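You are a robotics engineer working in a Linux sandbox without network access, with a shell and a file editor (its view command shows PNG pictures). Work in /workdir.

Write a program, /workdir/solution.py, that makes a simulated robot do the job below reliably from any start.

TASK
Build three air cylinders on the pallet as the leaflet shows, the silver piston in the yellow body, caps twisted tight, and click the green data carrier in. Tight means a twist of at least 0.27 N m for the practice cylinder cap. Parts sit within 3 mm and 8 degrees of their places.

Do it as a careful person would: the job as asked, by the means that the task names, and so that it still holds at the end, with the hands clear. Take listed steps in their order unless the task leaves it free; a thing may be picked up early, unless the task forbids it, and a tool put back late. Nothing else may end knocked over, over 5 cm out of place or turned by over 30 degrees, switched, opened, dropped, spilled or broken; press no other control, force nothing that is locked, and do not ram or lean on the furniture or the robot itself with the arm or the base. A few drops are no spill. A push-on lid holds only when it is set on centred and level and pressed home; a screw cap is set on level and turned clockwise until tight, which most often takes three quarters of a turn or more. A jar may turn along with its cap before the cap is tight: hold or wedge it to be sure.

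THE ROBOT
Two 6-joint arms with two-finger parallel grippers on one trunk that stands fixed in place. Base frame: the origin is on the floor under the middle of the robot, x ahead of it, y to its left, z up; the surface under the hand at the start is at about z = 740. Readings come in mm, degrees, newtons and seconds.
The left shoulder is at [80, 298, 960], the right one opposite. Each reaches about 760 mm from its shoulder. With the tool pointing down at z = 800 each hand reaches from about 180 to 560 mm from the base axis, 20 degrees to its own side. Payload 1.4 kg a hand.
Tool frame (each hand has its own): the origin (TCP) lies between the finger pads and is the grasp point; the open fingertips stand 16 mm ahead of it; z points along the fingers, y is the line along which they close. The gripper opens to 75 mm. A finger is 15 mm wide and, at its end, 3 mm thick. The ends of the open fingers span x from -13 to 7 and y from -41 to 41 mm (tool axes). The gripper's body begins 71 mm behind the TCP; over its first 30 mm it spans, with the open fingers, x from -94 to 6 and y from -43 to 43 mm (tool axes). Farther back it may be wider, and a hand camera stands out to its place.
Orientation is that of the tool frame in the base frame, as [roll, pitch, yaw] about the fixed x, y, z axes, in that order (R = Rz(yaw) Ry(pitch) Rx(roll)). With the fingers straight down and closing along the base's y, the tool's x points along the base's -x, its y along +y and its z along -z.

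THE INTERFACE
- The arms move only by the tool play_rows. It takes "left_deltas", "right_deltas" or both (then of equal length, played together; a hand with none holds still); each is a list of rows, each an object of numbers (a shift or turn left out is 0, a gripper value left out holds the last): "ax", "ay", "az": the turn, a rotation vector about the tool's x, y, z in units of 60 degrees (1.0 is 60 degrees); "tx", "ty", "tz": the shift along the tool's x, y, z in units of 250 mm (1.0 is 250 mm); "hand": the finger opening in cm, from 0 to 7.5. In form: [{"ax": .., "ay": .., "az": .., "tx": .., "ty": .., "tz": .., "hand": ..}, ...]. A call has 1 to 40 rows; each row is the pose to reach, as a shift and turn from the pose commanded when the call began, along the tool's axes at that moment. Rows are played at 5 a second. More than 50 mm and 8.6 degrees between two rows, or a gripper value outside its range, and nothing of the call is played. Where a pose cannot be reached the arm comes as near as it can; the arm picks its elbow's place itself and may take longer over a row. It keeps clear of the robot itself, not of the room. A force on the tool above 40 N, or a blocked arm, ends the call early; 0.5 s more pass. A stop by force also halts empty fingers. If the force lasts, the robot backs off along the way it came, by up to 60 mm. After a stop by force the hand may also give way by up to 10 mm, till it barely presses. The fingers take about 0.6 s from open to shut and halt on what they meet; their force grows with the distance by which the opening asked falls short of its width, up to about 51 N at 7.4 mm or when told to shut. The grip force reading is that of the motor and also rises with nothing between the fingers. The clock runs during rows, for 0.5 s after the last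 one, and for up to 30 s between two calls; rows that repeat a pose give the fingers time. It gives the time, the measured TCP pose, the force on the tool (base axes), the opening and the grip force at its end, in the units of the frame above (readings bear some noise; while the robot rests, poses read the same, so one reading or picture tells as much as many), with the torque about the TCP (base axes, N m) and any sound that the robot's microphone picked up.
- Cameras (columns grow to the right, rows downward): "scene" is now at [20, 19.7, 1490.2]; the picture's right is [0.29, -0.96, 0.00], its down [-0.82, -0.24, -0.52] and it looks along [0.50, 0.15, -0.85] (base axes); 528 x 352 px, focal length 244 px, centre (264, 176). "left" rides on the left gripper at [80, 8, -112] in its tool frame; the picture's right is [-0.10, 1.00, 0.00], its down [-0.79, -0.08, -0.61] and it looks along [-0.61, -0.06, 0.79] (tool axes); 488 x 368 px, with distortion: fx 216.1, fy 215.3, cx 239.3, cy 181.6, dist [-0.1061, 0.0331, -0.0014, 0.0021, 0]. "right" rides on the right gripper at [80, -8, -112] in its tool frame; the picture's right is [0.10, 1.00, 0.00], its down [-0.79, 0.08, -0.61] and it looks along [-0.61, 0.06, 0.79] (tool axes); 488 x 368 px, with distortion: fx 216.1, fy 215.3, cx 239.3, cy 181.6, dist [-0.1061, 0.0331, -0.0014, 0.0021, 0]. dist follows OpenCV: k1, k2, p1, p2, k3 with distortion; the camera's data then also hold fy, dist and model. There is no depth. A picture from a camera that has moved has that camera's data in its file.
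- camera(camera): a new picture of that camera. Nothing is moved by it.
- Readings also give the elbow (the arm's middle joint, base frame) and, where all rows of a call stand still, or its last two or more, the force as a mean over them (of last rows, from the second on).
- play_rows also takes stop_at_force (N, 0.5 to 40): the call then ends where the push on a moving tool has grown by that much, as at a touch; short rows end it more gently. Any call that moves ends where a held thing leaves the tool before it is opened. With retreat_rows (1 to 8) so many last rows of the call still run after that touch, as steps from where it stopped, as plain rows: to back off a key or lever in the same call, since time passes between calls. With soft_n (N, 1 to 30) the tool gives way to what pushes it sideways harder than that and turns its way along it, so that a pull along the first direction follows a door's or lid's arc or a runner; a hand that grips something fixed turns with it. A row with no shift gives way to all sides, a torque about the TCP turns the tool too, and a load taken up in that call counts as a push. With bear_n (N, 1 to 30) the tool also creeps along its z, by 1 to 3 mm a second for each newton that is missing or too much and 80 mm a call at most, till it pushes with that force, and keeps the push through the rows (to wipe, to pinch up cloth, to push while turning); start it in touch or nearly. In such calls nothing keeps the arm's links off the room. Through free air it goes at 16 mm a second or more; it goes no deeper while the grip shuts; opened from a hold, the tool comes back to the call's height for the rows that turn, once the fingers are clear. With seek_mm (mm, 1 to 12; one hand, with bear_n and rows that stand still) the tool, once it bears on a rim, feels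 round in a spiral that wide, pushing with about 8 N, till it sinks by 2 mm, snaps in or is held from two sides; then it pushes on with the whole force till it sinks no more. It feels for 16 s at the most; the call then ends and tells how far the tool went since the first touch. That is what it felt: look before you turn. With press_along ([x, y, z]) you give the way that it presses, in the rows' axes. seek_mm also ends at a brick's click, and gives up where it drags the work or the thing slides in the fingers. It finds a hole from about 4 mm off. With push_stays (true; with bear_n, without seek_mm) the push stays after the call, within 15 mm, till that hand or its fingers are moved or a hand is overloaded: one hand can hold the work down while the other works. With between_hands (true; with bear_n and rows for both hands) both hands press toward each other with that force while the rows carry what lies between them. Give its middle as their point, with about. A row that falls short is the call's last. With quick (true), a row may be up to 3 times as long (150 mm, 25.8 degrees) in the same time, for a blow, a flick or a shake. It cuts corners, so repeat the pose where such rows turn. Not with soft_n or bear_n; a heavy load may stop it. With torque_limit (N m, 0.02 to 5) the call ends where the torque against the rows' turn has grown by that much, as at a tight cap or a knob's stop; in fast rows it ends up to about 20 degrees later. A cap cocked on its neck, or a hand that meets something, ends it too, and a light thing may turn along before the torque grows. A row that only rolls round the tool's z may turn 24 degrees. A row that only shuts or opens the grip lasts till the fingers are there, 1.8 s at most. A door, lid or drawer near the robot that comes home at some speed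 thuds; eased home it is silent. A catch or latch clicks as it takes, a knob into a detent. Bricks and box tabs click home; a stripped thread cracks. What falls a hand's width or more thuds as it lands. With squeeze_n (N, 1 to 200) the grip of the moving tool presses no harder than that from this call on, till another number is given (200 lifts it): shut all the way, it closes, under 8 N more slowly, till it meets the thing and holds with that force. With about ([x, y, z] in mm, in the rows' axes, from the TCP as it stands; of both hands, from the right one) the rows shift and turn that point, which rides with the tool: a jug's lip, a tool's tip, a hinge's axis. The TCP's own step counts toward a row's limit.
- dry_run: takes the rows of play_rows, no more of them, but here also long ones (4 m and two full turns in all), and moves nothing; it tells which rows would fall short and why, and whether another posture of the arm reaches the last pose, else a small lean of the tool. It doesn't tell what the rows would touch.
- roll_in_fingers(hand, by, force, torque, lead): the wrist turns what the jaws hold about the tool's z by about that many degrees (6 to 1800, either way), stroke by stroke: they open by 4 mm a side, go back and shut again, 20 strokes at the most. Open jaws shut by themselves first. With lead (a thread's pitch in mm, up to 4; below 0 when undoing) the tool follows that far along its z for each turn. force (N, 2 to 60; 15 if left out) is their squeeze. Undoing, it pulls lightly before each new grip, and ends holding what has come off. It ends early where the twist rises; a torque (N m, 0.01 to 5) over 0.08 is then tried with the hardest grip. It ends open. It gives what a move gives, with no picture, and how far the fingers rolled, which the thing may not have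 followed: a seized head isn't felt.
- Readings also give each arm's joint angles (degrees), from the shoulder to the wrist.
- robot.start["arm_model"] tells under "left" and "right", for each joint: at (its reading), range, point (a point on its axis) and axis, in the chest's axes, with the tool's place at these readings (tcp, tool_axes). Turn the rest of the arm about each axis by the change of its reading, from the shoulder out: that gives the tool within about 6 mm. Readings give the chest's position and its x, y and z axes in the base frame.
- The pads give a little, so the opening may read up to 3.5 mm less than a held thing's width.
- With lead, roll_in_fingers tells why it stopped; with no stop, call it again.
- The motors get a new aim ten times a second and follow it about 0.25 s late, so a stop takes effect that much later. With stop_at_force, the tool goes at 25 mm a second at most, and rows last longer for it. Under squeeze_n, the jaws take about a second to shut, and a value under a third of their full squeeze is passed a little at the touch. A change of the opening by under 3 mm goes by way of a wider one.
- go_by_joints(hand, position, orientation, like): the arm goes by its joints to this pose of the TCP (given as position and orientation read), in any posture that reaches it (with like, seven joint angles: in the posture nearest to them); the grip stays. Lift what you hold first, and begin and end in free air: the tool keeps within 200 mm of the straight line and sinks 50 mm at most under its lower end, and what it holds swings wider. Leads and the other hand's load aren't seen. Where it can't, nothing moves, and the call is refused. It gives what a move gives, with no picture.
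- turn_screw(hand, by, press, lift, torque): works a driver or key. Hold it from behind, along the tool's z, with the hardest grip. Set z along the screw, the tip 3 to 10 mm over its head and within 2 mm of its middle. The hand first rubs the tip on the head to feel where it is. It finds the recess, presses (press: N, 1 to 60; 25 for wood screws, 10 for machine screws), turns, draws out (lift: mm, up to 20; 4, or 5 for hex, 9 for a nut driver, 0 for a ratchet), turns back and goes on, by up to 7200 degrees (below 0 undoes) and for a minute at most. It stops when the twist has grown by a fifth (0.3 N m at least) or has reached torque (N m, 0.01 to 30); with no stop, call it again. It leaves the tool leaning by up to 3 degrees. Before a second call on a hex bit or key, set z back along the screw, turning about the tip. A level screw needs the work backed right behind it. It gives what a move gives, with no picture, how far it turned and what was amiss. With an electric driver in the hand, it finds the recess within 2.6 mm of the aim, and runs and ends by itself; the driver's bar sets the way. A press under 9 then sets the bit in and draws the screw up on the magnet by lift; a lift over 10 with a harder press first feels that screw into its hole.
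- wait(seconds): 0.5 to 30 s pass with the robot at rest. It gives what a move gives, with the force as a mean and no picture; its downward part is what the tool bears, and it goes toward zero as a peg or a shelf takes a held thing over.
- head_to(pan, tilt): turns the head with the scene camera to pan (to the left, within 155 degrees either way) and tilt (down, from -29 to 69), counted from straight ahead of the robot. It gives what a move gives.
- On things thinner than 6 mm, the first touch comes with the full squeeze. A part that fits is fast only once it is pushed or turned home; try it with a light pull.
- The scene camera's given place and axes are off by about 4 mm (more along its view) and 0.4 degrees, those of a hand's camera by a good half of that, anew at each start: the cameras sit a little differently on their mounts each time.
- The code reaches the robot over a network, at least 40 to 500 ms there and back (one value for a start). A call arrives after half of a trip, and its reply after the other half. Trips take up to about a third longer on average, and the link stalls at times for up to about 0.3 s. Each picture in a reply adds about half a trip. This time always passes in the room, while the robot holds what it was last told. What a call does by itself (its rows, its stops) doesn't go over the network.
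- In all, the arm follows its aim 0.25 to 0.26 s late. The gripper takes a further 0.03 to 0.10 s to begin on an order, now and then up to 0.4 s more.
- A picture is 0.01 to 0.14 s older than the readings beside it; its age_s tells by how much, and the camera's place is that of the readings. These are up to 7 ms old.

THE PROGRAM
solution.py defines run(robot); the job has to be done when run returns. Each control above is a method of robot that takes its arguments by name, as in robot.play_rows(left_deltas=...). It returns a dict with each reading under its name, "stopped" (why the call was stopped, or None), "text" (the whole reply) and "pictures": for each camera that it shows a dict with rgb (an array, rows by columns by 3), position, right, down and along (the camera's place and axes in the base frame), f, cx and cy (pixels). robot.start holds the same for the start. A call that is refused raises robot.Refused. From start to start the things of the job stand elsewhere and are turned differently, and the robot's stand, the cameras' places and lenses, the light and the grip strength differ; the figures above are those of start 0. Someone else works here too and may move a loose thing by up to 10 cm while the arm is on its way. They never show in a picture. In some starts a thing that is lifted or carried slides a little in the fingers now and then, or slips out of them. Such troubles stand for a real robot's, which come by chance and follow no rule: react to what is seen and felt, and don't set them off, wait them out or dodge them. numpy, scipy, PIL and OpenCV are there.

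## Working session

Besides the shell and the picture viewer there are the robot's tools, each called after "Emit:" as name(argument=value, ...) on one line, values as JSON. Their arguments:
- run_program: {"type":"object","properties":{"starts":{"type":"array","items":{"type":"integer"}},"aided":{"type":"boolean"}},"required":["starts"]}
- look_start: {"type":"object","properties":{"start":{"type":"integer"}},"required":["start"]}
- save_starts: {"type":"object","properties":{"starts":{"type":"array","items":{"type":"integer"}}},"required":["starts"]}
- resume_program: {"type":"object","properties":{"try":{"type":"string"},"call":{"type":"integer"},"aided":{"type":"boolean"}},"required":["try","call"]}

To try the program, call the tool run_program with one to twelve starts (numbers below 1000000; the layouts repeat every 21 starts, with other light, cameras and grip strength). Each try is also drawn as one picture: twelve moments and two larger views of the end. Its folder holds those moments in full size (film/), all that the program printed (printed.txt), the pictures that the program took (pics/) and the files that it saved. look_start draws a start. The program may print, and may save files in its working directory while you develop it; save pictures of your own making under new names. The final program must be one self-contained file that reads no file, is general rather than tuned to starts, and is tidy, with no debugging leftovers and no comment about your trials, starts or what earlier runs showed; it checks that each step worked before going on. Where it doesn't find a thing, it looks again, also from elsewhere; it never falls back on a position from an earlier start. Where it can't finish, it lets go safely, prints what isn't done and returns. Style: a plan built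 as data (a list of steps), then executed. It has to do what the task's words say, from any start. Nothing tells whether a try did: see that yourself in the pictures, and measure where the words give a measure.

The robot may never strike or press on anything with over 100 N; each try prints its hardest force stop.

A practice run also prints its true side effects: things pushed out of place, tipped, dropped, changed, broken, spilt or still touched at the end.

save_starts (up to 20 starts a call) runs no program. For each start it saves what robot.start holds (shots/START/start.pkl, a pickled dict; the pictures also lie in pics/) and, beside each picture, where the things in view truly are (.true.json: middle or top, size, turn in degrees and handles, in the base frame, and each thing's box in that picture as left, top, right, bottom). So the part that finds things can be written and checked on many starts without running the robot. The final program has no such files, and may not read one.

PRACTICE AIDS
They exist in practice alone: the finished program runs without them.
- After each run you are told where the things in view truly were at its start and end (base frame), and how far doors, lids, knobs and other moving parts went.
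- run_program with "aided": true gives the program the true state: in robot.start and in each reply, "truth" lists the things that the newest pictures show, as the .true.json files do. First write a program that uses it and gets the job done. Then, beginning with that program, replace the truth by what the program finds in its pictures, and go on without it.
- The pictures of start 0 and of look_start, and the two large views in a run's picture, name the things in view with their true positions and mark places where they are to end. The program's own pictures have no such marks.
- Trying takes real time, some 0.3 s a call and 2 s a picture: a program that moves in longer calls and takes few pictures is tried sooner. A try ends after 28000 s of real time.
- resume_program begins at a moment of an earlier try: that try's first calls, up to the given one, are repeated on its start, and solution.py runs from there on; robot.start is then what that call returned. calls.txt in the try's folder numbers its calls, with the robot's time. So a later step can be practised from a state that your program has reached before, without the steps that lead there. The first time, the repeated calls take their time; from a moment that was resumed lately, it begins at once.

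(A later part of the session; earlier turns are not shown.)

```bash
cd /workdir; cat src/i_job.py; cat dev/trace.py
```

```text
# ---------------------------------------------------------------- the job

STATIONS = {"red": -74.0, "yellow": 0.0, "white": 74.0}
# For what goes into a body: its seat's level, and the rim, height, depth, lean and shift of that seat.
# A spring is aimed short, since its foot passes the rod's top before the arm's arc has brought it to the rim.
INSIDE = {"black piston": (4, 23, 7, 9, 12 * DEG, 0.7), "silver piston": (4, 23, 7, 9, 12 * DEG, 0.7),
          "spring": (8, 19, 10, 8.5, 9 * DEG, -1.0), "cap": (23, 7, 6, 4, 4 * DEG, 0.2)}
ATTEMPTS = 6
TIGHT_READING = 0.58
FREE_TURN = 50 * DEG
# The helping hand comes from a little below the cylinder's foot, which keeps its fingers out of the other's way.
HELPER_TILT = 110 * DEG


@dataclass
class Tightening:
    """How far the tightening of a cap has got: which arm turns it, the tilt at which that arm carries the
    cylinder, the height at which its fingertips take the cap, and how far the cap has turned freely."""
    arm: Arm = None
    tilt: float = 0.0
    height: float = 31.5
    free: float = 0.0
    done: bool = False


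class Job:
    """The steps that a plan is made of. Each checks its own result and raises Trouble if that is wrong."""

    def __init__(self, robot):
        self.world = World(robot)
        self.hands = Hands(self.world)
        self.bodies, self.tightenings = {}, {station: Tightening() for station in STATIONS}

    def carry_out(self, action, *details):
        """Tries a step till it works. Before each new try the hands put down what they hold, which may have
        shifted in the fingers; now and then all is looked at afresh."""
        for attempt in range(ATTEMPTS):
            try:
                if attempt:
                    self.hands.empty(but=self.bodies.values())
                if attempt in (2, 4) and not any(arm.held for arm in self.world.arms):
                    self.world.start_afresh()
                    self.look_around()
                getattr(self, action)(*details)
                return True
            except Trouble as trouble:
                print(action, *details, "-", trouble)
                self.hands.recover()
        return False

    def clear_away(self):
        """Lets go of everything and takes the hands out of the way."""
        for arm in self.world.arms * 2:
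            try:
                self.hands.empty()
                self.hands.park(arm)
            except Trouble as trouble:
                print("While clearing away,", trouble)
                self.hands.recover()

    def pocket(self, station):
        return Seat(self.world.pallet, np.array([STATIONS[station], 14, 22]), 6, 6, 7, 4 * DEG, 0.2)

    def bring(self, name, seat):
        """Gets a part into a hand that reaches its seat, and leads it in."""
        hands = self.hands
        part = next((arm.held for arm in self.world.arms if arm.held), None)
        if part is None or not hands.way_to(part, seat):
            hands.empty()
            part = hands.fetch(name, seat)
        hands.lead_in(part, seat)
        return part

    def insert(self, name, seat):
        part = self.bring(name, seat)
        arm = part.holder
        self.hands.let_go(arm)
        self.hands.check_seated(arm, part, seat)
        return part

    def look_around(self):
        self.hands.survey()
        if not self.world.pallet.known:
            self.hands.find_pallet()

    def set_body(self, station):
        seat = self.pocket(station)
        self.bodies[station] = self.insert(f"{station} body", seat)
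        self.bodies[station].seat = seat.spot
        self.world.use_up(f"{station} body")

    def inside(self, name, station):
        level, *entry = INSIDE[name]
        return Seat(self.bodies[station], level * UP, *entry)

    def drop_in(self, name, station):
        seat = self.inside(name, station)
        part = self.bring(name, seat)
        arm = part.holder
        self.hands.open_on(arm, 8)
        self.hands.forget(part)
        self.hands.feel_over(arm, part, seat)
        self.world.use_up(name)

    def set_cap(self, station):
        self.hands.forget(self.insert("cap", self.inside("cap", station)))
        self.world.use_up("cap")
        self.bodies[station].name = f"{station} cylinder"

    def click_carrier(self):
        seat = Seat(self.world.pallet, np.array([0, -38, 22]), 6, 5, 2.5, 0.0, 0.0)
        carrier = self.bring("carrier", seat)
        arm = carrier.holder
        arm.grip(0, FIRM)
        for force in (5, 9, 13, 17, 21):
            if "snap" in str(arm.press(carrier.local_pose()[0], force).get("heard")):
                break
        else:
            raise Trouble("the carrier does not click")
        self.hands.let_go(arm)
        self.hands.check_seated(arm, carrier, seat)
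        carrier.seat = seat.spot
        self.world.use_up("carrier")

    # -- tightening takes both hands, since a body turns in its pocket before its cap is tight

    @staticmethod
    def meeting(arm):
        """Where an arm offers a cylinder to the other hand: its foot, its lean and the two hands' yaws."""
        helper, place = arm.partner, np.array([370, 60 * arm.side, 880.0])
        own, others = (unit((place - one.points[0]) * [1, 1, 0]) for one in (arm, helper))
        lean = turn_between(UP, unit(UP + 0.67 * others - 0.19 * own))
        return place, lean, helper.heading(place) - 90 * DEG * arm.side, helper.heading(place)

    def sight_between_hands(self, arm, cylinder):
        """Looks at the cylinder that the other hand holds."""
        self.world.belief.loosen(cylinder, [0.7] * 3 + [0.5 * DEG] * 3)
        self.hands.see(arm, cylinder)

    def hand_over(self, arm, cylinder):
        """The other hand takes hold of a cylinder's body from the side, and this one lets go."""
        hands, helper = self.hands, arm.partner
        place, lean, yaw, helper_yaw = self.meeting(arm)
        origin, axes = hands.over(cylinder, np.zeros(3), yaw)
        hands.travel(arm, place + lean @ origin, lean @ axes)
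        self.world.look(arm)

        def beside(back):
            foot, frame = cylinder.pose()
            tool = turn_between(lean[:, 2], frame[:, 2]) @ lean @ tool_axes(helper_yaw, HELPER_TILT)
            return foot + 10 * frame[:, 2] + (6 - back) * tool[:, 2] - tool @ TIP, tool
        helper.swing(helper.joints_for(*beside(70))[0], 75)
        for back in (35, 0):
            hands.see(helper, cylinder)
            helper.go(*beside(back), step=8)
        self.world.track(self.world.look(helper), cylinder)
        origin, tool = beside(0)
        helper.trim(TIP, origin + tool @ TIP, 0, 1.5, 2.5)
        hands.close_on(helper, cylinder, FIRM)
        self.release_above(arm, cylinder, 28)

    @staticmethod
    def release_above(arm, cylinder, rise):
        arm.follow([arm.q])
        arm.grip(62)
        arm.shift(cylinder.pose()[1][:, 2] * rise)

    def from_above(self, arm, cylinder, height, yaw, tilt):
        """Puts the open fingers round the cylinder that the other hand holds, with their tips at a height on it."""
        def tool():
            lean = self.meeting(arm)[1]
            return turn_between(lean[:, 2], cylinder.pose()[1][:, 2]) @ lean @ tool_axes(yaw, tilt)

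        def tip_at(level):
            return tip_for(replace(cylinder.shape, hold=level), np.zeros(3), np.eye(3), cylinder.pose()[1].T @ tool()) \
                @ cylinder.pose()[1].T + cylinder.pose()[0]
        arm.go(tip_at(46) - tool() @ TIP, tool(), 62)
        self.sight_between_hands(arm, cylinder)
        arm.go(tip_at(height) - tool() @ TIP, tool(), step=5)
        for _ in range(3):
            self.sight_between_hands(arm, cylinder)
            before = arm.q
            arm.trim(TIP, tip_at(height), 0, 1.5, 0.7 if height > 25 else 2)
            if arm.q is before:
                break

    def twist(self, arm, cylinder):
        """Turns the gripped cap clockwise. Returns how far it went freely, and whether it then stopped hard."""
        (place, axes), (origin, tool), free, angle = cylinder.pose(), arm.true_pose(arm.q), 0.0, 0.0
        for goal in np.r_[15, 35, 55:125:8] * DEG:
            path = [arm.q]
            for angle in np.linspace(angle, goal, int((goal - angle) / (8.1 * DEG)) + 2)[1:]:
                turn = rot(-axes[:, 2] * angle)
                path.append(arm.joints_for(place + turn @ (origin - place), turn @ tool, path[-1])[0])
            arm.follow(path[1:], load=np.r_[-3 * axes[:, 2], 0, 0, 0])
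            torque = arm.moment @ axes[:, 2]
            if arm.width < 42:
                break
            if torque > TIGHT_READING:
                return free, True
            free = angle if torque < 0.35 else free
        return free, False

    def turn_cap(self, cylinder, state):
        """Turns the cap till it stops. A stop with no free turn before it means that the fingers have the body too."""
        arm = state.arm
        for _ in range(5):
            self.from_above(arm, cylinder, state.height, self.meeting(arm)[2] + 55 * DEG, 0)
            arm.grip(39, FIRM)
            free, hard = self.twist(arm, cylinder) if arm.width > 44 else (0.0, False)
            state.free += free
            state.done = hard and state.free >= FREE_TURN
            self.release_above(arm, cylinder, 15)
            if state.done:
                return
            state.height += 0.8 if hard else -0.7
        raise Trouble("the cap does not come tight")

    def tighten(self, station):
        hands, cylinder, seat, state = self.hands, self.bodies[station], self.pocket(station), self.tightenings[station]
        if cylinder.holder is None and not state.done:
            way = hands.planner.toward(cylinder, seat)
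            if way is None:
                raise Trouble("no hand can take the cylinder")
            hands.hover(cylinder, way)
            if not self.world.track(self.world.look(way.arm), cylinder):
                hands.find_pallet()
                raise Trouble("the cylinder is not where it was")
            hands.take(cylinder, way, FIRM)
            state.arm, state.tilt = way.arm, way.tilt
        arm, helper = state.arm, state.arm.partner
        if not state.done:
            if cylinder.holder is arm:
                self.hand_over(arm, cylinder)
            self.turn_cap(cylinder, state)
        if cylinder.holder is helper:
            self.from_above(arm, cylinder, cylinder.shape.hold, self.meeting(arm)[2], state.tilt)
            hands.close_on(arm, cylinder, FIRM)
            helper.grip(75)
            helper.shift(-helper.true_pose()[1][:, 2] * 65, step=15)
        self.insert(cylinder.name, seat).seat = seat.spot


PLAN = [
    ("look_around",),
    ("set_body", "red"), ("set_body", "yellow"), ("set_body", "white"),
    ("drop_in", "black piston", "red"), ("drop_in", "silver piston", "yellow"), ("drop_in", "black piston", "white"),
    ("drop_in", "spring", "red"), ("drop_in", "spring", "yellow"), ("drop_in", "spring", "white"),
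    ("set_cap", "red"), ("set_cap", "yellow"), ("set_cap", "white"),
    ("tighten", "red"), ("tighten", "yellow"), ("tighten", "white"),
    ("click_carrier",),
]


def run(robot):
    job, steps = Job(robot), list(PLAN)
    while steps and job.carry_out(*steps[0]):
        steps.pop(0)
    job.clear_away()
    for step in steps:
        print("Not done:", *step)
import pickle, time, traceback, functools, sys
np.set_printoptions(legacy='1.25',precision=1,suppress=True,linewidth=220)
NM={'practice pallet':'pallet','cylinder shell board':'shell board','piston and spring board':'piston board','practice cylinder cap':'cap','data carrier':'carrier','practice spring':'spring'}
def short(n): return NM.get(n,n.replace('practice ','').replace('cylinder ',''))
class Logged:
    def __init__(s,robot,save=False):
        s.r=robot; s.start=robot.start; s.Refused=robot.Refused; s.log=[('start',{},robot.start)]; s.truth=[]; s.save=save
    def __getattr__(s,name):
        def call(**kw):
            try: r=getattr(s.r,name)(**kw)
            except s.Refused as e:
                s.log.append((name,kw,('refused',str(e)))); print('  #%d REFUSED'%len(s.log),e); raise
            s.log.append((name,kw,dict(r,text='',pictures={k:dict(p,rgb=None) for k,p in r.get('pictures',{}).items()})))
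            if name=='camera': s.truth=r.get('truth',[])
            if 'short' in r.get('text','') or 'near' in r.get('text',''): print('  #%d TEXT'%(len(s.log)-1),r['text'][:200].replace('\n',' | '))
            if r.get('heard'): print('  #%d heard'%(len(s.log)-1),r['heard'])
            return r
        return call
G={}
_print=print
TF=open('trace.txt','w')
def print(*a,**k):
    if k: return _print(*a,**k)
    _print(*a,file=TF,flush=True)
    if not str(a[0]).lstrip().startswith('#') or 'REPLAY' in globals(): _print(*a)
def say(*a): print('  #%d'%(len(G['L'].log)-1),*a)
def true_of(th):
    T=G['L'].truth; n=th.name.replace('cylinder','body'); c=[t for t in T if short(t['name'])==n]
    if not c: return 'no truth'
    m=th.pose()[0]+th.pose()[1][:,2]*(15 if 'cyl' in th.name else th.shape.top/2); t=min(c,key=lambda t:norm(t['centre']-m))
    return 'true %s z%s tilt %s yaw %s est-true %s'%(t['centre'][:2],t['foot_top_z'],t['tilt'],t['yaw'],m-t['centre'])
def wrapm(cls,name,before=None,after=None):
    f=getattr(cls,name)
    @functools.wraps(f)
    def g(*a,**k):
        if before: before(*a,**k)
        r=f(*a,**k)
        if after: after(r,*a,**k)
        return r
    setattr(cls,name,g)
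def W_(w): return '%s yaw%+.0f tilt%.0f c%.1f'%(w.arm.name[0],wrap(w.yaw)/DEG,w.tilt/DEG,w.cost)+('' if w.through else ' ASIDE')
_match=match
def match(view,thing,others=()):
    G['fit']=f=_match(view,thing,others); return f
def fit_(): f=G['fit']; return 'none' if f is None else 'q%.2f n%d s%.0f %s'%(f.quality,f.count,f.surprise,f.twist[:3])
def tr_(r,w,v,th,*a):
    G.setdefault('q',[]).append((len(G['L'].log)-1,th.name,bool(th.holder),r,fit_()))
    if not r: say('NOT tracked',th.name,'held' if th.holder else '',fit_(),true_of(th) if hasattr(th.shape,'hold') else '')
wrapm(World,'track',after=tr_)
wrapm(World,'find_fixture',lambda w,v,th:G.update(was=th.pose()[0]),lambda r,w,v,th:say('find_fixture',th.name,th.known,th.pose()[0]) if th.name!='leaflet' and norm(th.pose()[0]-G['was'])>5 else 0)
wrapm(Hands,'take',lambda h,p,w,*a:say('take',p.name,p.middle(),W_(w),'lean %.0f'%(lean_of(p.pose()[1][:,2])/DEG)),lambda r,h,p,w,*a:say('  held',p.local_pose()[0],'w',w.arm.width,fit_(),true_of(p)))
wrapm(Hands,'set_aside',after=lambda r,h,p:say('set aside',p.name,p.middle()))
wrapm(Hands,'carry_to',after=lambda r,h,p,s:say('carry_to',p.holder.name,'yaw %.0f tilt %.0f'%(r/DEG,upright_tilt(p.local_pose()[1][:,2])/DEG)))
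wrapm(Hands,'lead_in',lambda h,p,s:G.update(seat=s),lambda r,h,p,s:G.update(seat=None))
def err_(th):
    n=th.name.replace('cylinder','body'); c=[t for t in G['L'].truth if short(t['name'])==n]
    m=th.pose()[0]+th.pose()[1][:,2]*(15 if 'cyl' in th.name else th.shape.top/2)
    return min((m-t['centre'] for t in c),key=norm,default=np.full(3,np.nan))
def sk0(a,*r,**k):
    if G.get('seat') and a.held: G['from']=a.held.pose()[0]-G['seat'].place(G['seat'].rim); G['err']=err_(a.held)-err_(G['seat'].host)
def sk1(r,a,*x,**k):
    if G.get('seat') and a.held:
        s=G['seat']; o=s.outward(a); F=np.array([o,np.cross(UP,o),UP]); d=a.dip(a.held.local_pose()[0])[1]
        say('  sink',a.held.name,'at rim',(F@(G['from']+d*G['from'][2]))[:2],'from %.1f to'%G['from'][2],F@(a.held.pose()[0]-s.place(s.rim)),*(() if k.get('extra') else ('err',F@G['err'])))
wrapm(Arm,'sink',sk0,sk1)
wrapm(Arm,'grip',after=lambda r,a,o,s=200:say('  pinch',a.width) if s==6 else 0)
_cs=Hands.check_seated
def cs(h,a,p,s):
    try: _cs(h,a,p,s)
    finally: say('  seated',true_of(p))
Hands.check_seated=cs
_ib=in_bore
def in_bore(v,h,n):
    def tr(f,ev,arg):
        if ev=='return' and f.f_code.co_name=='in_bore': G['bore']=f.f_locals['rod'],f.f_locals['beside']
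    sys.setprofile(tr); r=_ib(v,h,n); sys.setprofile(None); pl,ax,_=v.relative(h); eye=-pl@ax
    say('  bore',h.name,n,r,'rod %.2f %.2f beside %.2f el %.0f'%(G['bore'][0][0],G['bore'][0][2],G['bore'][1][2],np.arctan2(eye[2]-28,norm(eye[:2]))/DEG)); return r
def th_(r,w,v,p):
    d=p.local_pose()[0]-G['before']
    if norm(d)>1.5: say('  SLID',p.name,d,fit_(),true_of(p))
wrapm(World,'track_held',lambda w,v,p:G.update(before=p.local_pose()[0]),th_)
wrapm(Hands,'survey',after=lambda r,h:say('survey',[(p.name,tuple(p.middle()[:2].round().astype(int).tolist()),round(float(p.sightings),1))+(() if stands(p.pose()[1]) else ('LYING',)) for p in h.world.loose()]))
wrapm(Job,'hand_over',after=lambda r,j,a,c:say('handed over',c.local_pose()[0],c.holder.width))
wrapm(Job,'from_above',after=lambda r,j,a,c,*k:say('from above',(a.at(TIP)-c.pose()[0])@c.pose()[1],a.width,true_of(c)))
def fo_(r,a,*x,**k):
    if G.get('twist') is not None: G['twist'].append('%.2f'%(a.moment@G['axis']))
wrapm(Arm,'follow',after=fo_)
wrapm(Job,'twist',lambda j,a,c:G.update(twist=[],axis=c.pose()[1][:,2]),lambda r,j,a,c:(say('twist',*G['twist'],'w',a.width,'free %.0f'%(r[0]/DEG),r[1]),G.update(twist=None)))
for n in {s[0] for s in PLAN}: wrapm(Job,n,lambda j,*a,n=n:print('#%d'%(len(G['L'].log)-1),n,*a,'cpu %.0f'%time.process_time()))
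_run=run
def run(robot):
    G['L']=L=Logged(robot); t=time.process_time()
    try: _run(L)
    except Exception: print(traceback.format_exc())
    finally:
        pickle.dump(L.log,open('log.pkl','wb')); pickle.dump(G.get('q'),open('q.pkl','wb')); print('calls',len(L.log),'pictures',sum(l[0]=='camera' for l in L.log),'cpu',round(time.process_time()-t))
```

Emit:
run_program(starts=[73,77,80,81,82,83], aided=true)

```text
start 73: the program ran to its end; ended at 225 s after 137 calls; force stops 0; side effects: none; picture: runs/033_start73/film.png
truly, at the start (base frame, mm): practice pallet middle [490.0, 137.0, 754.0], turned -96.0 degrees; red practice cylinder body middle [370.0, 250.0, 755.0], turned 58.0 degrees; black practice piston middle [449.0, -258.0, 754.0], turned 142.0 degrees; practice spring middle [372.0, -189.0, 750.0], turned 148.0 degrees; yellow practice cylinder body middle [411.0, 545.0, 755.0], turned -164.0 degrees; silver practice piston middle [404.0, -95.0, 754.0], turned -96.0 degrees; white practice cylinder body middle [404.0, 376.0, 755.0], turned 132.0 degrees; black practice piston middle [609.0, -192.0, 754.0], turned 5.0 degrees; practice spring middle [363.0, -52.0, 750.0], turned -7.0 degrees; practice cylinder cap middle [558.0, 495.0, 768.0], turned -90.0 degrees; practice cylinder cap middle [558.0, 419.0, 768.0], turned -90.0 degrees; practice cylinder cap middle [558.0, 343.0, 768.0], turned -90.0 degrees; piston and spring board middle [510.0, -105.0, 747.0], turned -90.0 degrees; cylinder shell board middle [516.0, 419.0, 753.0], turned -90.0 degrees
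truly, at the end (base frame, mm): practice pallet middle [490.0, 137.0, 754.0], turned -96.0 degrees; red practice cylinder body middle [370.0, 250.0, 755.0], turned 58.0 degrees; black practice piston middle [449.0, -258.0, 754.0], turned 142.0 degrees; practice spring middle [372.0, -189.0, 750.0], turned 148.0 degrees; yellow practice cylinder body middle [411.0, 545.0, 755.0], turned -164.0 degrees; silver practice piston middle [404.0, -95.0, 754.0], turned -96.0 degrees; practice spring middle [530.0, -228.0, 750.0], turned -121.0 degrees; white practice cylinder body middle [404.0, 376.0, 755.0], turned 132.0 degrees; black practice piston middle [609.0, -192.0, 754.0], turned 5.0 degrees; practice spring middle [363.0, -52.0, 750.0], turned -7.0 degrees; practice cylinder cap middle [558.0, 495.0, 768.0], turned -90.0 degrees; practice cylinder cap middle [558.0, 419.0, 768.0], turned -90.0 degrees; practice cylinder cap middle [558.0, 343.0, 768.0], turned -90.0 degrees; data carrier middle [452.0, 140.0, 772.0], turned 119.0 degrees; cylinder shell board middle [516.0, 419.0, 753.0], turned -90.0 degrees
calls 138 pictures 33 cpu 42

start 77: the program ran to its end; ended at 156 s after 112 calls; force stops 0; side effects: none; picture: runs/033_start77/film.png
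truly, at the start (base frame, mm): practice pallet middle [429.0, 49.0, 754.0], turned -2.0 degrees; red practice cylinder body middle [626.0, 495.0, 755.0], turned 67.0 degrees; black practice piston middle [447.0, 176.0, 754.0], turned -80.0 degrees; yellow practice cylinder body middle [559.0, 181.0, 755.0], turned -44.0 degrees; silver practice piston middle [388.0, -272.0, 754.0], turned 167.0 degrees; practice spring middle [458.0, -312.0, 750.0], turned 126.0 degrees; white practice cylinder body middle [380.0, 324.0, 755.0], turned -44.0 degrees; black practice piston middle [408.0, -184.0, 754.0], turned 140.0 degrees; practice spring middle [399.0, -79.0, 750.0], turned -49.0 degrees; practice cylinder cap middle [584.0, 431.0, 768.0], turned -95.0 degrees; practice cylinder cap middle [578.0, 356.0, 768.0], turned -95.0 degrees; practice cylinder cap middle [571.0, 280.0, 768.0], turned -95.0 degrees; data carrier middle [573.0, 50.0, 750.0], turned 73.0 degrees; piston and spring board middle [533.0, -163.0, 747.0], turned -96.0 degrees; cylinder shell board middle [536.0, 359.0, 753.0], turned -95.0 degrees
truly, at the end (base frame, mm): practice pallet middle [429.0, 49.0, 754.0], turned -2.0 degrees; red practice cylinder body middle [626.0, 495.0, 755.0], turned 67.0 degrees; black practice piston middle [447.0, 176.0, 754.0], turned -80.0 degrees; practice spring middle [534.0, -305.0, 750.0], turned -82.0 degrees; yellow practice cylinder body middle [559.0, 181.0, 755.0], turned -44.0 degrees; silver practice piston middle [388.0, -272.0, 754.0], turned 167.0 degrees; practice spring middle [458.0, -312.0, 750.0], turned 126.0 degrees; white practice cylinder body middle [380.0, 324.0, 755.0], turned -44.0 degrees; black practice piston middle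 [408.0, -184.0, 754.0], turned 140.0 degrees; practice spring middle [399.0, -79.0, 750.0], turned -49.0 degrees; practice cylinder cap middle [584.0, 431.0, 768.0], turned -95.0 degrees; practice cylinder cap middle [578.0, 356.0, 768.0], turned -95.0 degrees; practice cylinder cap middle [571.0, 280.0, 768.0], turned -95.0 degrees; data carrier middle [428.0, 11.0, 772.0], turned 61.0 degrees; cylinder shell board middle [536.0, 359.0, 753.0], turned -95.0 degrees
calls 113 pictures 27 cpu 35

start 80: the program ran to its end; ended at 245 s after 124 calls; force stops 0; side effects: none; picture: runs/033_start80/film.png
truly, at the start (base frame, mm): practice pallet middle [498.0, 79.0, 754.0], turned -88.0 degrees; red practice cylinder body middle [446.0, 508.0, 755.0], turned -170.0 degrees; black practice piston middle [448.0, -327.0, 754.0], turned 22.0 degrees; practice spring middle [630.0, -158.0, 750.0], turned 57.0 degrees; yellow practice cylinder body middle [620.0, 356.0, 755.0], turned 23.0 degrees; practice spring middle [363.0, -62.0, 750.0], turned -123.0 degrees; white practice cylinder body middle [636.0, 461.0, 755.0], turned -112.0 degrees; black practice piston middle [373.0, 230.0, 754.0], turned -140.0 degrees; practice spring middle [398.0, -110.0, 750.0], turned -153.0 degrees; practice cylinder cap middle [552.0, 411.0, 768.0], turned -90.0 degrees; practice cylinder cap middle [552.0, 335.0, 768.0], turned -90.0 degrees; practice cylinder cap middle [552.0, 259.0, 768.0], turned -90.0 degrees; data carrier middle [417.0, -171.0, 750.0], turned -179.0 degrees; piston and spring board middle [510.0, -155.0, 747.0], turned -90.0 degrees; cylinder shell board middle [510.0, 335.0, 753.0], turned -90.0 degrees
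truly, at the end (base frame, mm): practice pallet middle [498.0, 79.0, 754.0], turned -88.0 degrees; red practice cylinder body middle [446.0, 508.0, 755.0], turned -170.0 degrees; black practice piston middle [448.0, -327.0, 754.0], turned 22.0 degrees; practice spring middle [630.0, -158.0, 750.0], turned 57.0 degrees; yellow practice cylinder body middle [620.0, 356.0, 755.0], turned 23.0 degrees; silver practice piston middle [539.0, -270.0, 754.0], turned 64.0 degrees; white practice cylinder body middle [636.0, 461.0, 755.0], turned -112.0 degrees; black practice piston middle [373.0, 230.0, 754.0], turned -140.0 degrees; practice cylinder cap middle [552.0, 411.0, 768.0], turned -90.0 degrees; practice cylinder cap middle [552.0, 335.0, 768.0], turned -90.0 degrees; practice cylinder cap middle [552.0, 259.0, 768.0], turned -90.0 degrees; cylinder shell board middle [510.0, 335.0, 753.0], turned -90.0 degrees
calls 125 pictures 27 cpu 37

start 81: the program ran to its end; ended at 1084 s after 693 calls; force stops 0; side effects: none; picture: runs/033_start81/film.png
truly, at the start (base frame, mm): practice pallet middle [483.0, 138.0, 754.0], turned -91.0 degrees; red practice cylinder body middle [361.0, 196.0, 755.0], turned -71.0 degrees; black practice piston middle [405.0, -18.0, 754.0], turned 49.0 degrees; practice spring middle [376.0, 72.0, 750.0], turned -81.0 degrees; yellow practice cylinder body middle [525.0, 557.0, 755.0], turned -165.0 degrees; silver practice piston middle [589.0, 13.0, 754.0], turned -95.0 degrees; practice spring middle [426.0, -238.0, 750.0], turned 100.0 degrees; white practice cylinder body middle [384.0, 412.0, 755.0], turned 85.0 degrees; practice spring middle [513.0, -266.0, 750.0], turned 122.0 degrees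; practice cylinder cap middle [566.0, 462.0, 768.0], turned -88.0 degrees; practice cylinder cap middle [568.0, 386.0, 768.0], turned -88.0 degrees; practice cylinder cap middle [571.0, 310.0, 768.0], turned -88.0 degrees; data carrier middle [463.0, -228.0, 750.0], turned 4.0 degrees; piston and spring board middle [510.0, -105.0, 747.0], turned -90.0 degrees; cylinder shell board middle [526.0, 385.0, 753.0], turned -88.0 degrees
truly, at the end (base frame, mm): practice pallet middle [483.0, 138.0, 754.0], turned -91.0 degrees; red practice cylinder body middle [361.0, 196.0, 755.0], turned -71.0 degrees; black practice piston middle [405.0, -18.0, 754.0], turned 49.0 degrees; yellow practice cylinder body middle [525.0, 557.0, 755.0], turned -165.0 degrees; practice spring middle [426.0, -238.0, 750.0], turned 100.0 degrees; white practice cylinder body middle [384.0, 412.0, 755.0], turned 85.0 degrees; practice spring middle [513.0, -266.0, 750.0], turned 122.0 degrees; practice cylinder cap middle [566.0, 462.0, 768.0], turned -88.0 degrees; practice cylinder cap middle [568.0, 386.0, 768.0], turned -88.0 degrees; practice cylinder cap middle [571.0, 310.0, 768.0], turned -88.0 degrees; data carrier middle [249.0, -33.0, 750.0], turned -2.0 degrees; cylinder shell board middle [526.0, 385.0, 753.0], turned -88.0 degrees
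click - no carrier is to be seen
click - no carrier is to be seen
click - no carrier is to be seen
click - no carrier is to be seen
click - no carrier is to be seen
click - no carrier is to be seen
Not done: click
calls 694 pictures 156 cpu 223

start 82: the program ran to its end; ended at 205 s after 127 calls; force stops 0; side effects: none; picture: runs/033_start82/film.png
truly, at the start (base frame, mm): practice pallet middle [506.0, 125.0, 754.0], turned -10.0 degrees; red practice cylinder body middle [374.0, 281.0, 755.0], turned 126.0 degrees; practice spring middle [389.0, -49.0, 750.0], turned -140.0 degrees; yellow practice cylinder body middle [628.0, 395.0, 755.0], turned 154.0 degrees; silver practice piston middle [387.0, -110.0, 754.0], turned 158.0 degrees; practice spring middle [450.0, -294.0, 750.0], turned -70.0 degrees; white practice cylinder body middle [405.0, 474.0, 755.0], turned 126.0 degrees; black practice piston middle [522.0, -44.0, 754.0], turned 140.0 degrees; practice spring middle [385.0, -172.0, 750.0], turned -164.0 degrees; practice cylinder cap middle [509.0, 419.0, 768.0], turned -82.0 degrees; practice cylinder cap middle [520.0, 344.0, 768.0], turned -82.0 degrees; practice cylinder cap middle [530.0, 269.0, 768.0], turned -82.0 degrees; data carrier middle [449.0, -35.0, 750.0], turned -23.0 degrees; piston and spring board middle [501.0, -157.0, 747.0], turned -91.0 degrees; cylinder shell board middle [478.0, 338.0, 753.0], turned -82.0 degrees
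truly, at the end (base frame, mm): practice pallet middle [506.0, 125.0, 754.0], turned -10.0 degrees; red practice cylinder body middle [374.0, 281.0, 755.0], turned 126.0 degrees; black practice piston middle [553.0, -306.0, 754.0], turned 68.0 degrees; practice spring middle [389.0, -49.0, 750.0], turned -140.0 degrees; yellow practice cylinder body middle [628.0, 395.0, 755.0], turned 154.0 degrees; silver practice piston middle [387.0, -110.0, 754.0], turned 158.0 degrees; practice spring middle [450.0, -294.0, 750.0], turned -70.0 degrees; white practice cylinder body middle [405.0, 474.0, 755.0], turned 126.0 degrees; black practice piston middle [522.0, -44.0, 754.0], turned 140.0 degrees; practice spring middle [385.0, -172.0, 750.0], turned -164.0 degrees; practice cylinder cap middle [509.0, 419.0, 768.0], turned -82.0 degrees; practice cylinder cap middle [520.0, 344.0, 768.0], turned -82.0 degrees; practice cylinder cap middle [530.0, 269.0, 768.0], turned -82.0 degrees; data carrier middle [499.0, 88.0, 772.0], turned -14.0 degrees; cylinder shell board middle [478.0, 338.0, 753.0], turned -82.0 degrees
click - the carrier is not where it was
calls 128 pictures 30 cpu 39

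start 83: the program ran to its end; ended at 214 s after 139 calls; force stops 0; side effects: none; picture: runs/033_start83/film.png
truly, at the start (base frame, mm): practice pallet middle [462.0, 137.0, 754.0], turned 90.0 degrees; red practice cylinder body middle [514.0, 555.0, 755.0], turned -79.0 degrees; black practice piston middle [598.0, 3.0, 754.0], turned 164.0 degrees; practice spring middle [398.0, -208.0, 750.0], turned 116.0 degrees; yellow practice cylinder body middle [591.0, 552.0, 755.0], turned -55.0 degrees; silver practice piston middle [389.0, -86.0, 754.0], turned -142.0 degrees; white practice cylinder body middle [365.0, 374.0, 755.0], turned -73.0 degrees; black practice piston middle [609.0, 92.0, 754.0], turned -27.0 degrees; practice spring middle [531.0, -218.0, 750.0], turned -157.0 degrees; practice cylinder cap middle [573.0, 451.0, 768.0], turned -96.0 degrees; practice cylinder cap middle [565.0, 376.0, 768.0], turned -96.0 degrees; practice cylinder cap middle [557.0, 300.0, 768.0], turned -96.0 degrees; data carrier middle [526.0, -277.0, 750.0], turned -15.0 degrees; piston and spring board middle [517.0, -106.0, 747.0], turned -94.0 degrees; cylinder shell board middle [523.0, 380.0, 753.0], turned -96.0 degrees
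truly, at the end (base frame, mm): practice pallet middle [461.0, 137.0, 754.0], turned 90.0 degrees; red practice cylinder body middle [514.0, 555.0, 755.0], turned -79.0 degrees; black practice piston middle [598.0, 3.0, 754.0], turned 164.0 degrees; practice spring middle [398.0, -208.0, 750.0], turned 116.0 degrees; yellow practice cylinder body middle [591.0, 552.0, 755.0], turned -55.0 degrees; silver practice piston middle [389.0, -86.0, 754.0], turned -142.0 degrees; practice spring middle [603.0, 184.0, 750.0], turned -39.0 degrees; white practice cylinder body middle [365.0, 374.0, 755.0], turned -73.0 degrees; black practice piston middle [609.0, 92.0, 754.0], turned -27.0 degrees; practice spring middle [531.0, -218.0, 750.0], turned -157.0 degrees; practice cylinder cap middle [573.0, 451.0, 768.0], turned -96.0 degrees; practice cylinder cap middle [565.0, 376.0, 768.0], turned -96.0 degrees; practice cylinder cap middle [557.0, 300.0, 768.0], turned -96.0 degrees; data carrier middle [499.0, 137.0, 772.0], turned 58.0 degrees; cylinder shell board middle [523.0, 380.0, 753.0], turned -96.0 degrees
calls 140 pictures 34 cpu 42
```

```bash
cd /workdir; for s in 73 77 80 81 82 83; do echo == $s; cut -c1-620 runs/033_start$s/trace.txt | head -40; done
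```

```text
== 73
#0 look_around cpu 1
  #6 find_fixture pallet True [487.2 142.6 740. ]
  #6 find_fixture piston board True [508.2 -97.5 740. ]
  #6 find_fixture shell board True [515.9 425.1 740. ]
  #30 NOT tracked cap  none true [558.0, 419.0] z[762.0, 774.0] tilt 0 yaw -90.0 est-true [0.9 2.2 0. ]
  #72 survey [('cap', (558, 344), 7.5), ('cap', (558, 421), 7.4), ('red body', (369, 255), 6.1), ('black piston', (606, -192), 5.0), ('cap', (559, 497), 4.9), ('white body', (404, 379), 3.3), ('black piston', (445, -254), 3.3), ('spring', (528, -227), 3.1), ('carrier', (611, 110), 3.1), ('yellow body', (413, 548), 3.0), ('spring', (362, -50), 2.6), ('spring', (369, -185), 2.1), ('silver piston', (402, -92), 1.9)]
  #78 take carrier [613.  112.7 750. ] l yaw-19 tilt35 c2.3 ASIDE lean 0
  #89   held [ 9.9  0.  25.1] w 18.6 none true [614.0, 110.0] z[801.0, 821.0] tilt 1 yaw 122.0 est-true [-1.5  2.1  0.4]
  #95 NOT tracked silver piston  q0.32 n17 s8 [ 9.4 -3.4 -7.8] true [404.0, -95.0] z[740.0, 768.0] tilt 0 yaw -96.0 est-true [-2.4  2.6 -0.5]
  #101 set aside carrier [332.1  22.6 750. ]
  #103 NOT tracked spring  q0.59 n40 s0 [0.3 0.2 0.3] true [363.0, -52.0] z[740.0, 760.0] tilt 0 yaw -7.0 est-true [-2.6  3.8  0. ]
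  #103 NOT tracked spring  none true [363.0, -52.0] z[740.0, 760.0] tilt 0 yaw -7.0 est-true [   5.3 -132.9    0. ]
  #103 take carrier [330.9  22.7 750. ] l yaw-46 tilt10 c-30.0 lean 0
  #114   held [ 2.1 -0.  29.3] w 18.6 none true [332.0, 21.0] z[807.0, 826.0] tilt 0 yaw 95.0 est-true [-2.4  2.9  0.6]
  #119 carry_to left yaw -22 tilt 9
  #127   sink carrier at rim [ 0.3 -0.2] from 6.4 to [ 0.7 -0.1 -0.3] err [-0.2  0.1  0.3]
  #128 before [ 0.2 -2.1 -0.5]
  #129 heard snap
  #129 seek time: 213.6 | left_position: [449.8, 141.7, 791.3] | left_orientation: [179.8, 7.5, 157.1] | left_contact_force: [-0.1, 0.6, 1.1] | left_mean force: [-3.54, 1.73, 8.82] | left_moment: [0.04, -0.15, -0.04] | left_gripper_width: 18.2 | left_gripper_force: 59.5 | left_joint angles: [22.2, 45.0, 0.0, 85.0, 42.5, 90.1, -0.7] | left_elbow: [251.1, 221.9, 1147.0] | right_position: [226.7, -477.4, 963.2] | right_orientation: [180.0, 0.0, 140.1] | r snap [('stopped', 'stopped in row 3 (left hand): it sank and bears again, or is held from two sides; the commanded pose is now the measured one'), ('time', 213.6),
  #129 after [ 0.5 -0.5 -5.6] [-0.1, 0.6, 1.1]
  #130 true [452.0, 140.0] z[762.0, 782.0] tilt 0 yaw 119.0 est-true [-1.2  3.1  0.3]
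  #134 true [452.0, 140.0] z[762.0, 782.0] tilt 0 yaw 119.0 est-true [-1.3  3.1  0.5]
calls 138 pictures 33 cpu 42
== 77
#0 look_around cpu 1
  #6 find_fixture pallet True [429.4  41.7 740. ]
  #6 find_fixture piston board True [ 533.4 -170.4  740. ]
  #6 find_fixture shell board True [536.4 352.4 740. ]
  #18 NOT tracked cap  none true [578.0, 356.0] z[762.0, 774.0] tilt 0 yaw -95.0 est-true [-1.7 -4.   0. ]
  #52 NOT tracked spring  none true [458.0, -312.0] z[740.0, 760.0] tilt 0 yaw 126.0 est-true [71.   3.5  0. ]
  #72 survey [('yellow body', (556, 177), 7.4), ('cap', (576, 351), 6.9), ('cap', (569, 275), 6.0), ('black piston', (404, -187), 6.0), ('cap', (581, 428), 5.8), ('spring', (529, -309), 5.8), ('black piston', (444, 172), 4.7), ('carrier', (569, 45), 4.7), ('spring', (453, -315), 4.6), ('white body', (380, 321), 4.5), ('spring', (396, -82), 4.2), ('silver piston', (384, -275), 3.7), ('red body', (624, 491), 2.5)]
  #78 take carrier [569.8  46.1 750. ] l yaw-26 tilt20 c-0.4 lean 0
  #89   held [ 4.2 -0.  28.4] w 18.6 none true [572.0, 50.0] z[805.0, 825.0] tilt 1 yaw 73.0 est-true [-2.3 -4.1  0. ]
  #94 carry_to left yaw -39 tilt 19
  #102   sink carrier at rim [-0.1 -0.1] from 6.4 to [ 0.1 -0.2  0.3] err [ 0.4  0.6 -0.7]
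  #103 before [-0.   1.6  0.2]
  #104 heard snap
  #104 seek time: 145.6 | left_position: [422.9, 9.0, 793.1] | left_orientation: [-178.7, 20.0, 144.1] | left_contact_force: [-0.7, -0.3, 1.7] | left_mean force: [-4.29, 3.33, 8.44] | left_moment: [0.01, -0.09, -0.05] | left_gripper_width: 18.4 | left_gripper_force: 53.3 | left_joint angles: [38.3, 43.3, 0.0, 88.4, 28.3, 89.5, 2.3] | left_elbow: [217.9, 175.0, 1151.9] | right_position: [230.1, -479.3, 963.5] | right_orientation: [-179.9, 0.6, 139.6] |  snap [('stopped', 'stopped in row 3 (left hand): it sank and bears again, or is held from two sides; the commanded pose is now the measured one'), ('time', 145.6),
  #104 after [ 1.1 -0.5 -5.4] [-0.7, -0.3, 1.7]
  #105 true [428.0, 11.0] z[762.0, 782.0] tilt 1 yaw 61.0 est-true [-2.8 -4.5  0. ]
  #109 true [428.0, 11.0] z[762.0, 782.0] tilt 0 yaw 61.0 est-true [-2.7 -4.9  0.5]
calls 113 pictures 27 cpu 35
== 80
#0 look_around cpu 1
  #6 find_fixture pallet True [500.6  89.7 740. ]
  #6 find_fixture piston board True [ 514.4 -143.1  740. ]
  #6 find_fixture shell board True [513.5 346.2 740. ]
  #18 NOT tracked cap  none true [552.0, 335.0] z[762.0, 774.0] tilt 0 yaw -90.0 est-true [-1.1  9.1  0. ]
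  #72 survey [('cap', (551, 269), 7.5), ('cap', (551, 345), 7.5), ('cap', (549, 421), 7.0), ('red body', (443, 517), 5.7), ('black piston', (370, 237), 5.3), ('black piston', (448, -319), 5.3), ('silver piston', (539, -261), 4.5), ('yellow body', (616, 366), 4.3), ('spring', (360, -56), 4.2), ('carrier', (416, -164), 4.0), ('spring', (629, -149), 3.7), ('spring', (396, -103), 3.7), ('white body', (632, 471), 1.8)]
  #76 take carrier [ 415.9 -164.   750. ] r yaw+6 tilt20 c0.9 lean 0
  #86   held [ 4.5  0.  28.8] w 18.7 q0.88 n184 s1 [-0.1  0.4  0. ] true [416.0, -171.0] z[807.0, 827.0] tilt 0 yaw -179.0 est-true [-0.7  7.4  0.4]
  #91 carry_to right yaw 44 tilt 19
  #113   sink carrier at rim [-0.1 -0.1] from 5.0 to [ 2.3 -0.1  1. ] err [ 0.3  0.4 -0.1]
  #114 before [3.  2.1 0.6]
  #115 seek time: 229.1 | left_position: [225.2, 477.6, 965.0] | left_orientation: [179.5, 0.6, -140.2] | left_contact_force: [0.1, 1.6, 0.4] | left_mean force: [0.82, 0.49, -0.19] | left_moment: [-0.01, -0.06, 0.04] | left_gripper_width: 75.0 | left_gripper_force: 0.1 | left_joint angles: [-45.7, 2.5, 0.0, 105.3, 71.5, 90.4, -5.9] | left_elbow: [82.1, 323.0, 1223.9] | right_position: [459.5, 80.4, 797.5] | right_orientation: [179.1, 25.9, -137.1] | ri None [('stopped', None), ('time', 229.1), ("right joints allow a turn about the tool's z of", [120.0, -120.0]), ('the right tool went since the first touch', [0.4,
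  #115 after [5.7 5.  3.4] [4.4, 5.0, 9.7]
  #116 true [466.0, 82.0] z[767.0, 788.0] tilt 6 yaw -142.0 est-true [-2.2  6.6 -0.2]
  #120 true [466.0, 82.0] z[768.0, 787.0] tilt 0 yaw -142.0 est-true [ -9.8  -0.9 -10.5]
calls 125 pictures 27 cpu 37
== 81
#0 look_around cpu 1
  #6 find_fixture pallet True [479.5 138.4 740. ]
  #6 find_fixture piston board True [ 506.4 -102.9  740. ]
  #6 find_fixture shell board True [524.4 384.6 740. ]
  #38 NOT tracked cap  none true [568.0, 386.0] z[762.0, 774.0] tilt 0 yaw -88.0 est-true [ 2.5 -1.9  0. ]
  #48 NOT tracked spring  q0.38 n18 s20 [27.1  0.2  0.1] true [426.0, -238.0] z[740.0, 760.0] tilt 0 yaw 100.0 est-true [ 96.  -21.1   0. ]
  #56 NOT tracked spring  none true [426.0, -238.0] z[740.0, 760.0] tilt 0 yaw 100.0 est-true [-49.8 308.8   0. ]
  #64 NOT tracked spring  none true [513.0, -266.0] z[740.0, 760.0] tilt 0 yaw 122.0 est-true [-1.4 -1.4  0. ]
  #72 survey [('cap', (571, 384), 7.8), ('black piston', (581, 121), 7.1), ('black piston', (405, -20), 7.0), ('cap', (569, 460), 6.5), ('cap', (573, 308), 6.3), ('red body', (362, 196), 5.9), ('yellow body', (528, 555), 5.8), ('carrier', (462, -230), 4.9), ('spring', (376, 70), 4.1), ('white body', (386, 412), 3.9), ('spring', (512, -268), 3.9), ('spring', (426, -239), 3.4), ('silver piston', (589, 10), 0.4), ('spring', (709, 713), 0.3, 'LYING')]
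  #76 NOT tracked black piston  none true [405.0, -18.0] z[740.0, 768.0] tilt 0 yaw 49.0 est-true [ 0.1 -1.8 -0.5]
  #76 take carrier [ 462.3 -230.5  750. ] r yaw+55 tilt0 c3.9 ASIDE lean 0
  #89   held [ 0.8  0.  30.3] w 18.5 q0.93 n60 s1 [ 0.6 -1.2 -0.2] true [462.0, -229.0] z[803.0, 823.0] tilt 0 yaw 3.0 est-true [-0.8 -2.9  1.2]
  #100 set aside carrier [330.6  -0.7 750. ]
  #107 NOT tracked carrier  q0.09 n73 s8 [-8.9  4.   4. ] true [266.0, -26.0] z[740.0, 759.0] tilt 0 yaw -3.0 est-true [64.6 25.3  0. ]
  #107 NOT tracked black piston  none true [581.0, 124.0] z[740.0, 768.0] tilt 0 yaw 125.0 est-true [ 0.  -2.8 -0.5]
  #107 NOT tracked spring  none true [426.0, -238.0] z[740.0, 760.0] tilt 0 yaw 100.0 est-true [ 0.3 -2.6  0. ]
  #112 NOT tracked carrier  q0.12 n73 s5 [ 9.7 -3.4 -3.2] true [249.0, -33.0] z[740.0, 759.0] tilt 0 yaw -2.0 est-true [25.2  8.5  0. ]
  #117 NOT tracked black piston  none true [405.0, -18.0] z[740.0, 768.0] tilt 0 yaw 49.0 est-true [176.  139.2  -0.5]
  #123 NOT tracked spring  none true [376.0, 72.0] z[740.0, 760.0] tilt 0 yaw -81.0 est-true [0.3 0.4 0. ]
  #133 NOT tracked cap  none true [571.0, 310.0] z[762.0, 774.0] tilt 0 yaw -88.0 est-true [ 1.6 -2.   0. ]
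  #155 NOT tracked spring  none true [513.0, -266.0] z[740.0, 760.0] tilt 0 yaw 122.0 est-true [-1.5 -1.2  0. ]
  #161 NOT tracked yellow body  none true [525.0, 557.0] z[740.0, 770.0] tilt 0 yaw -165.0 est-true [ 3.5 -1.7  0. ]
  #167 NOT tracked spring  none true [426.0, -238.0] z[740.0, 760.0] tilt 0 yaw 100.0 est-true [ 85.5 -29.2   0. ]
  #177 NOT tracked cap  none true [566.0, 462.0] z[762.0, 774.0] tilt 0 yaw -88.0 est-true [ 1.7 -2.4  0. ]
click - no carrier is to be seen
  #207 NOT tracked cap  none true [566.0, 462.0] z[762.0, 774.0] tilt 0 yaw -88.0 est-true [ 1.3 -1.8  0. ]
  #211 NOT tracked yellow body  none true [525.0, 557.0] z[740.0, 770.0] tilt 0 yaw -165.0 est-true [ 1.7 -2.4  0. ]
  #215 NOT tracked cap  none true [571.0, 310.0] z[762.0, 774.0] tilt 0 yaw -88.0 est-true [ 0.5 -2.6  0. ]
  #235 NOT tracked cap  none true [568.0, 386.0] z[762.0, 774.0] tilt 0 yaw -88.0 est-true [ 1.5 -2.7  0. ]
  #245 NOT tracked spring  none true [426.0, -238.0] z[740.0, 760.0] tilt 0 yaw 100.0 est-true [ 85.5 -30.7   0. ]
  #253 NOT tracked spring  none true [426.0, -238.0] z[740.0, 760.0] tilt 0 yaw 100.0 est-true [-50.  308.4   0. ]
  #261 NOT tracked spring  none true [513.0, -266.0] z[740.0, 760.0] tilt 0 yaw 122.0 est-true [-0.8 -1.8  0. ]
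click - no carrier is to be seen
#271 look_around cpu 76
  #307 NOT tracked cap  none true [568.0, 386.0] z[762.0, 774.0] tilt 0 yaw -88.0 est-true [ 1.3 -3.1  0. ]
  #317 NOT tracked spring  none true [426.0, -238.0] z[740.0, 760.0] tilt 0 yaw 100.0 est-true [ 85.7 -31.2   0. ]
  #325 NOT tracked spring  none true [426.0, -238.0] z[740.0, 760.0] tilt 0 yaw 100.0 est-true [-50.2 308.    0. ]
  #333 NOT tracked spring  none true [513.0, -266.0] z[740.0, 760.0] tilt 0 yaw 122.0 est-true [-0.8 -1.4  0. ]
  #341 survey [('cap', (569, 383), 8.2), ('black piston', (580, 122), 7.3), ('black piston', (405, -20), 6.9), ('cap', (566, 462), 6.7), ('cap', (571, 307), 6.0), ('yellow body', (526, 556), 5.8), ('red body', (361, 195), 5.8), ('spring', (425, -239), 4.9), ('spring', (376, 70), 4.9), ('white body', (385, 410), 4.1), ('spring', (512, -269), 4.0), ('silver piston', (588, 11), 0.4)]
  #347 NOT tracked cap  none true [566.0, 462.0] z[762.0, 774.0] tilt 0 yaw -88.0 est-true [-0.3 -0.3  0. ]
== 82
#0 look_around cpu 1
  #6 find_fixture pallet True [502.  125.9 740. ]
  #6 find_fixture piston board True [ 498.  -155.2  740. ]
  #6 find_fixture shell board True [473.8 344.4 740. ]
  #52 NOT tracked black piston  none true [522.0, -44.0] z[740.0, 768.0] tilt 0 yaw 140.0 est-true [ 4.2  0.2 -0.5]
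  #52 NOT tracked black piston  none true [553.0, -306.0] z[740.0, 768.0] tilt 0 yaw 68.0 est-true [ 0.9 -1.3 -0.5]
  #72 survey [('cap', (514, 420), 9.3), ('cap', (523, 344), 9.2), ('black piston', (524, -44), 8.2), ('carrier', (451, -36), 8.1), ('cap', (534, 269), 7.7), ('black piston', (554, -309), 7.6), ('red body', (376, 281), 6.3), ('yellow body', (633, 395), 4.9), ('spring', (390, -50), 3.9), ('silver piston', (388, -111), 3.5), ('spring', (387, -172), 3.5), ('spring', (451, -294), 3.3), ('white body', (408, 474), 2.9)]
  #78 NOT tracked silver piston  none true [387.0, -110.0] z[740.0, 768.0] tilt 0 yaw 158.0 est-true [ 1.4 -1.4 -0.5]
  #78 take carrier [451.  -36.6 750. ] l yaw-86 tilt15 c-1.9 lean 0
  #81 NOT tracked carrier  q0.12 n73 s0 [-0.2 -0.2 -0.2] true [489.0, 0.0] z[740.0, 759.0] tilt 0 yaw -23.0 est-true [-38.  -36.6   0. ]
click - the carrier is not where it was
  #87 NOT tracked carrier  q0.09 n73 s1 [ 1.  -0.3 -0.3] true [489.0, 0.0] z[740.0, 759.0] tilt 0 yaw -23.0 est-true [-38.  -36.6   0. ]
  #87 NOT tracked spring  q0.54 n19 s0 [-2.5 -0.8 -1. ] true [385.0, -172.0] z[740.0, 760.0] tilt 0 yaw -164.0 est-true [3.8 2.2 0. ]
  #87 NOT tracked silver piston  none true [387.0, -110.0] z[740.0, 768.0] tilt 0 yaw 158.0 est-true [ 1.4 -1.4 -0.5]
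  #92 take carrier [490.9  -1.  750. ] l yaw-35 tilt20 c-3.3 lean 0
  #105   held [ 4.4 -0.  28.7] w 18.7 none true [488.0, -1.0] z[804.0, 824.0] tilt 1 yaw -23.0 est-true [ 2.1 -0.6 -0.1]
  #110 carry_to left yaw -26 tilt 19
  #117   sink carrier at rim [-0.2  0.1] from 5.1 to [-0.4  0.2 -0.7] err [0.5 0.1 0. ]
  #118 before [-2.   0.3 -0.7]
  #119 heard snap
  #119 seek time: 192.8 | left_position: [496.5, 96.1, 786.6] | left_orientation: [-178.4, 15.0, 155.9] | left_contact_force: [-0.1, 0.0, 1.6] | left_mean force: [-1.89, 0.89, 7.84] | left_moment: [0.07, -0.16, -0.02] | left_gripper_width: 18.4 | left_gripper_force: 51.2 | left_joint angles: [24.5, 51.8, 0.0, 73.6, 39.6, 88.5, 0.4] | left_elbow: [267.0, 205.8, 1123.0] | right_position: [227.5, -479.6, 963.7] | right_orientation: [-179.6, 0.4, 140.0] |  snap [('stopped', 'stopped in row 3 (left hand): it sank and bears again, or is held from two sides; the commanded pose is now the measured one'), ('time', 192.8),
  #119 after [ 0.2  0.  -5.9] [-0.1, 0.0, 1.6]
  #120 true [499.0, 88.0] z[762.0, 782.0] tilt 1 yaw -14.0 est-true [ 3.1 -1.4  0.4]
  #124 true [499.0, 88.0] z[762.0, 782.0] tilt 0 yaw -14.0 est-true [ 2.6 -1.2  0.1]
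calls 128 pictures 30 cpu 39
== 83
#0 look_around cpu 1
  #6 find_fixture pallet True [458.2 139.2 740. ]
  #6 find_fixture piston board True [ 515.2 -101.7  740. ]
  #6 find_fixture shell board True [519.1 385.8 740. ]
  #18 NOT tracked cap  none true [557.0, 300.0] z[762.0, 774.0] tilt 0 yaw -96.0 est-true [-6.5  2.1  0. ]
  #38 NOT tracked cap  none true [565.0, 376.0] z[762.0, 774.0] tilt 0 yaw -96.0 est-true [-7.   1.8  0. ]
  #68 NOT tracked spring  q0.31 n39 s4 [-9.7  2.4  4.6] true [531.0, -218.0] z[740.0, 760.0] tilt 0 yaw -157.0 est-true [-1.6  4.9  0. ]
  #72 survey [('cap', (558, 378), 8.1), ('cap', (551, 302), 7.8), ('cap', (564, 454), 6.8), ('carrier', (524, -273), 5.8), ('red body', (505, 558), 5.4), ('black piston', (593, 7), 5.3), ('black piston', (603, 96), 5.2), ('white body', (358, 376), 3.9), ('spring', (596, 189), 3.8), ('yellow body', (582, 555), 3.5), ('spring', (529, -213), 3.4), ('silver piston', (386, -84), 3.3), ('spring', (396, -204), 2.5), ('carrier', (495, -282), 0.2)]
  #76 take carrier [ 524.1 -273.2  750. ] r yaw+3 tilt10 c0.0 ASIDE lean 0
  #87   held [ 2.3 -0.  29.5] w 18.4 q0.95 n187 s1 [-0.3  0.4  0.6] true [522.0, -276.0] z[801.0, 821.0] tilt 1 yaw -14.0 est-true [-1.5  4.4 -0. ]
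  #99 set aside carrier [330.7  -0.3 750. ]
  #106 take carrier [330.8  -1.9 750. ] l yaw-48 tilt10 c-30.0 lean 0
  #117   held [ 2.3 -0.  28.3] w 18.4 none true [334.0, -2.0] z[805.0, 825.0] tilt 0 yaw 30.0 est-true [-3.7  1.9 -0.5]
  #122 carry_to left yaw -20 tilt 9
  #129   sink carrier at rim [-0.3 -0.2] from 5.6 to [-0.6 -0.5 -1. ] err [ 1.1  0.7 -0.5]
  #130 before [-1.1  1.3 -1. ]
  #131 heard snap
  #131 seek time: 203.2 | left_position: [497.6, 133.4, 791.4] | left_orientation: [-178.5, 11.5, 158.6] | left_contact_force: [-0.6, 0.0, 2.6] | left_mean force: [-5.81, 2.26, 8.05] | left_moment: [0.11, -0.07, 0.02] | left_gripper_width: 18.4 | left_gripper_force: 53.2 | left_joint angles: [20.3, 51.7, 0.0, 72.5, 44.3, 88.3, -1.0] | left_elbow: [272.8, 221.1, 1124.2] | right_position: [226.7, -478.3, 963.0] | right_orientation: [-179.7, 0.3, 139.9] snap [('stopped', 'stopped in row 3 (left hand): it sank and bears again, or is held from two sides; the commanded pose is now the measured one'), ('time', 203.2), (
  #131 after [ 0.9 -0.3 -6.3] [-0.6, 0.0, 2.6]
  #132 true [499.0, 137.0] z[762.0, 782.0] tilt 1 yaw 58.0 est-true [-4.   3.8 -0.5]
  #136 true [499.0, 137.0] z[762.0, 782.0] tilt 1 yaw 58.0 est-true [-4.1  3.9 -0.3]
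calls 140 pictures 34 cpu 42
```

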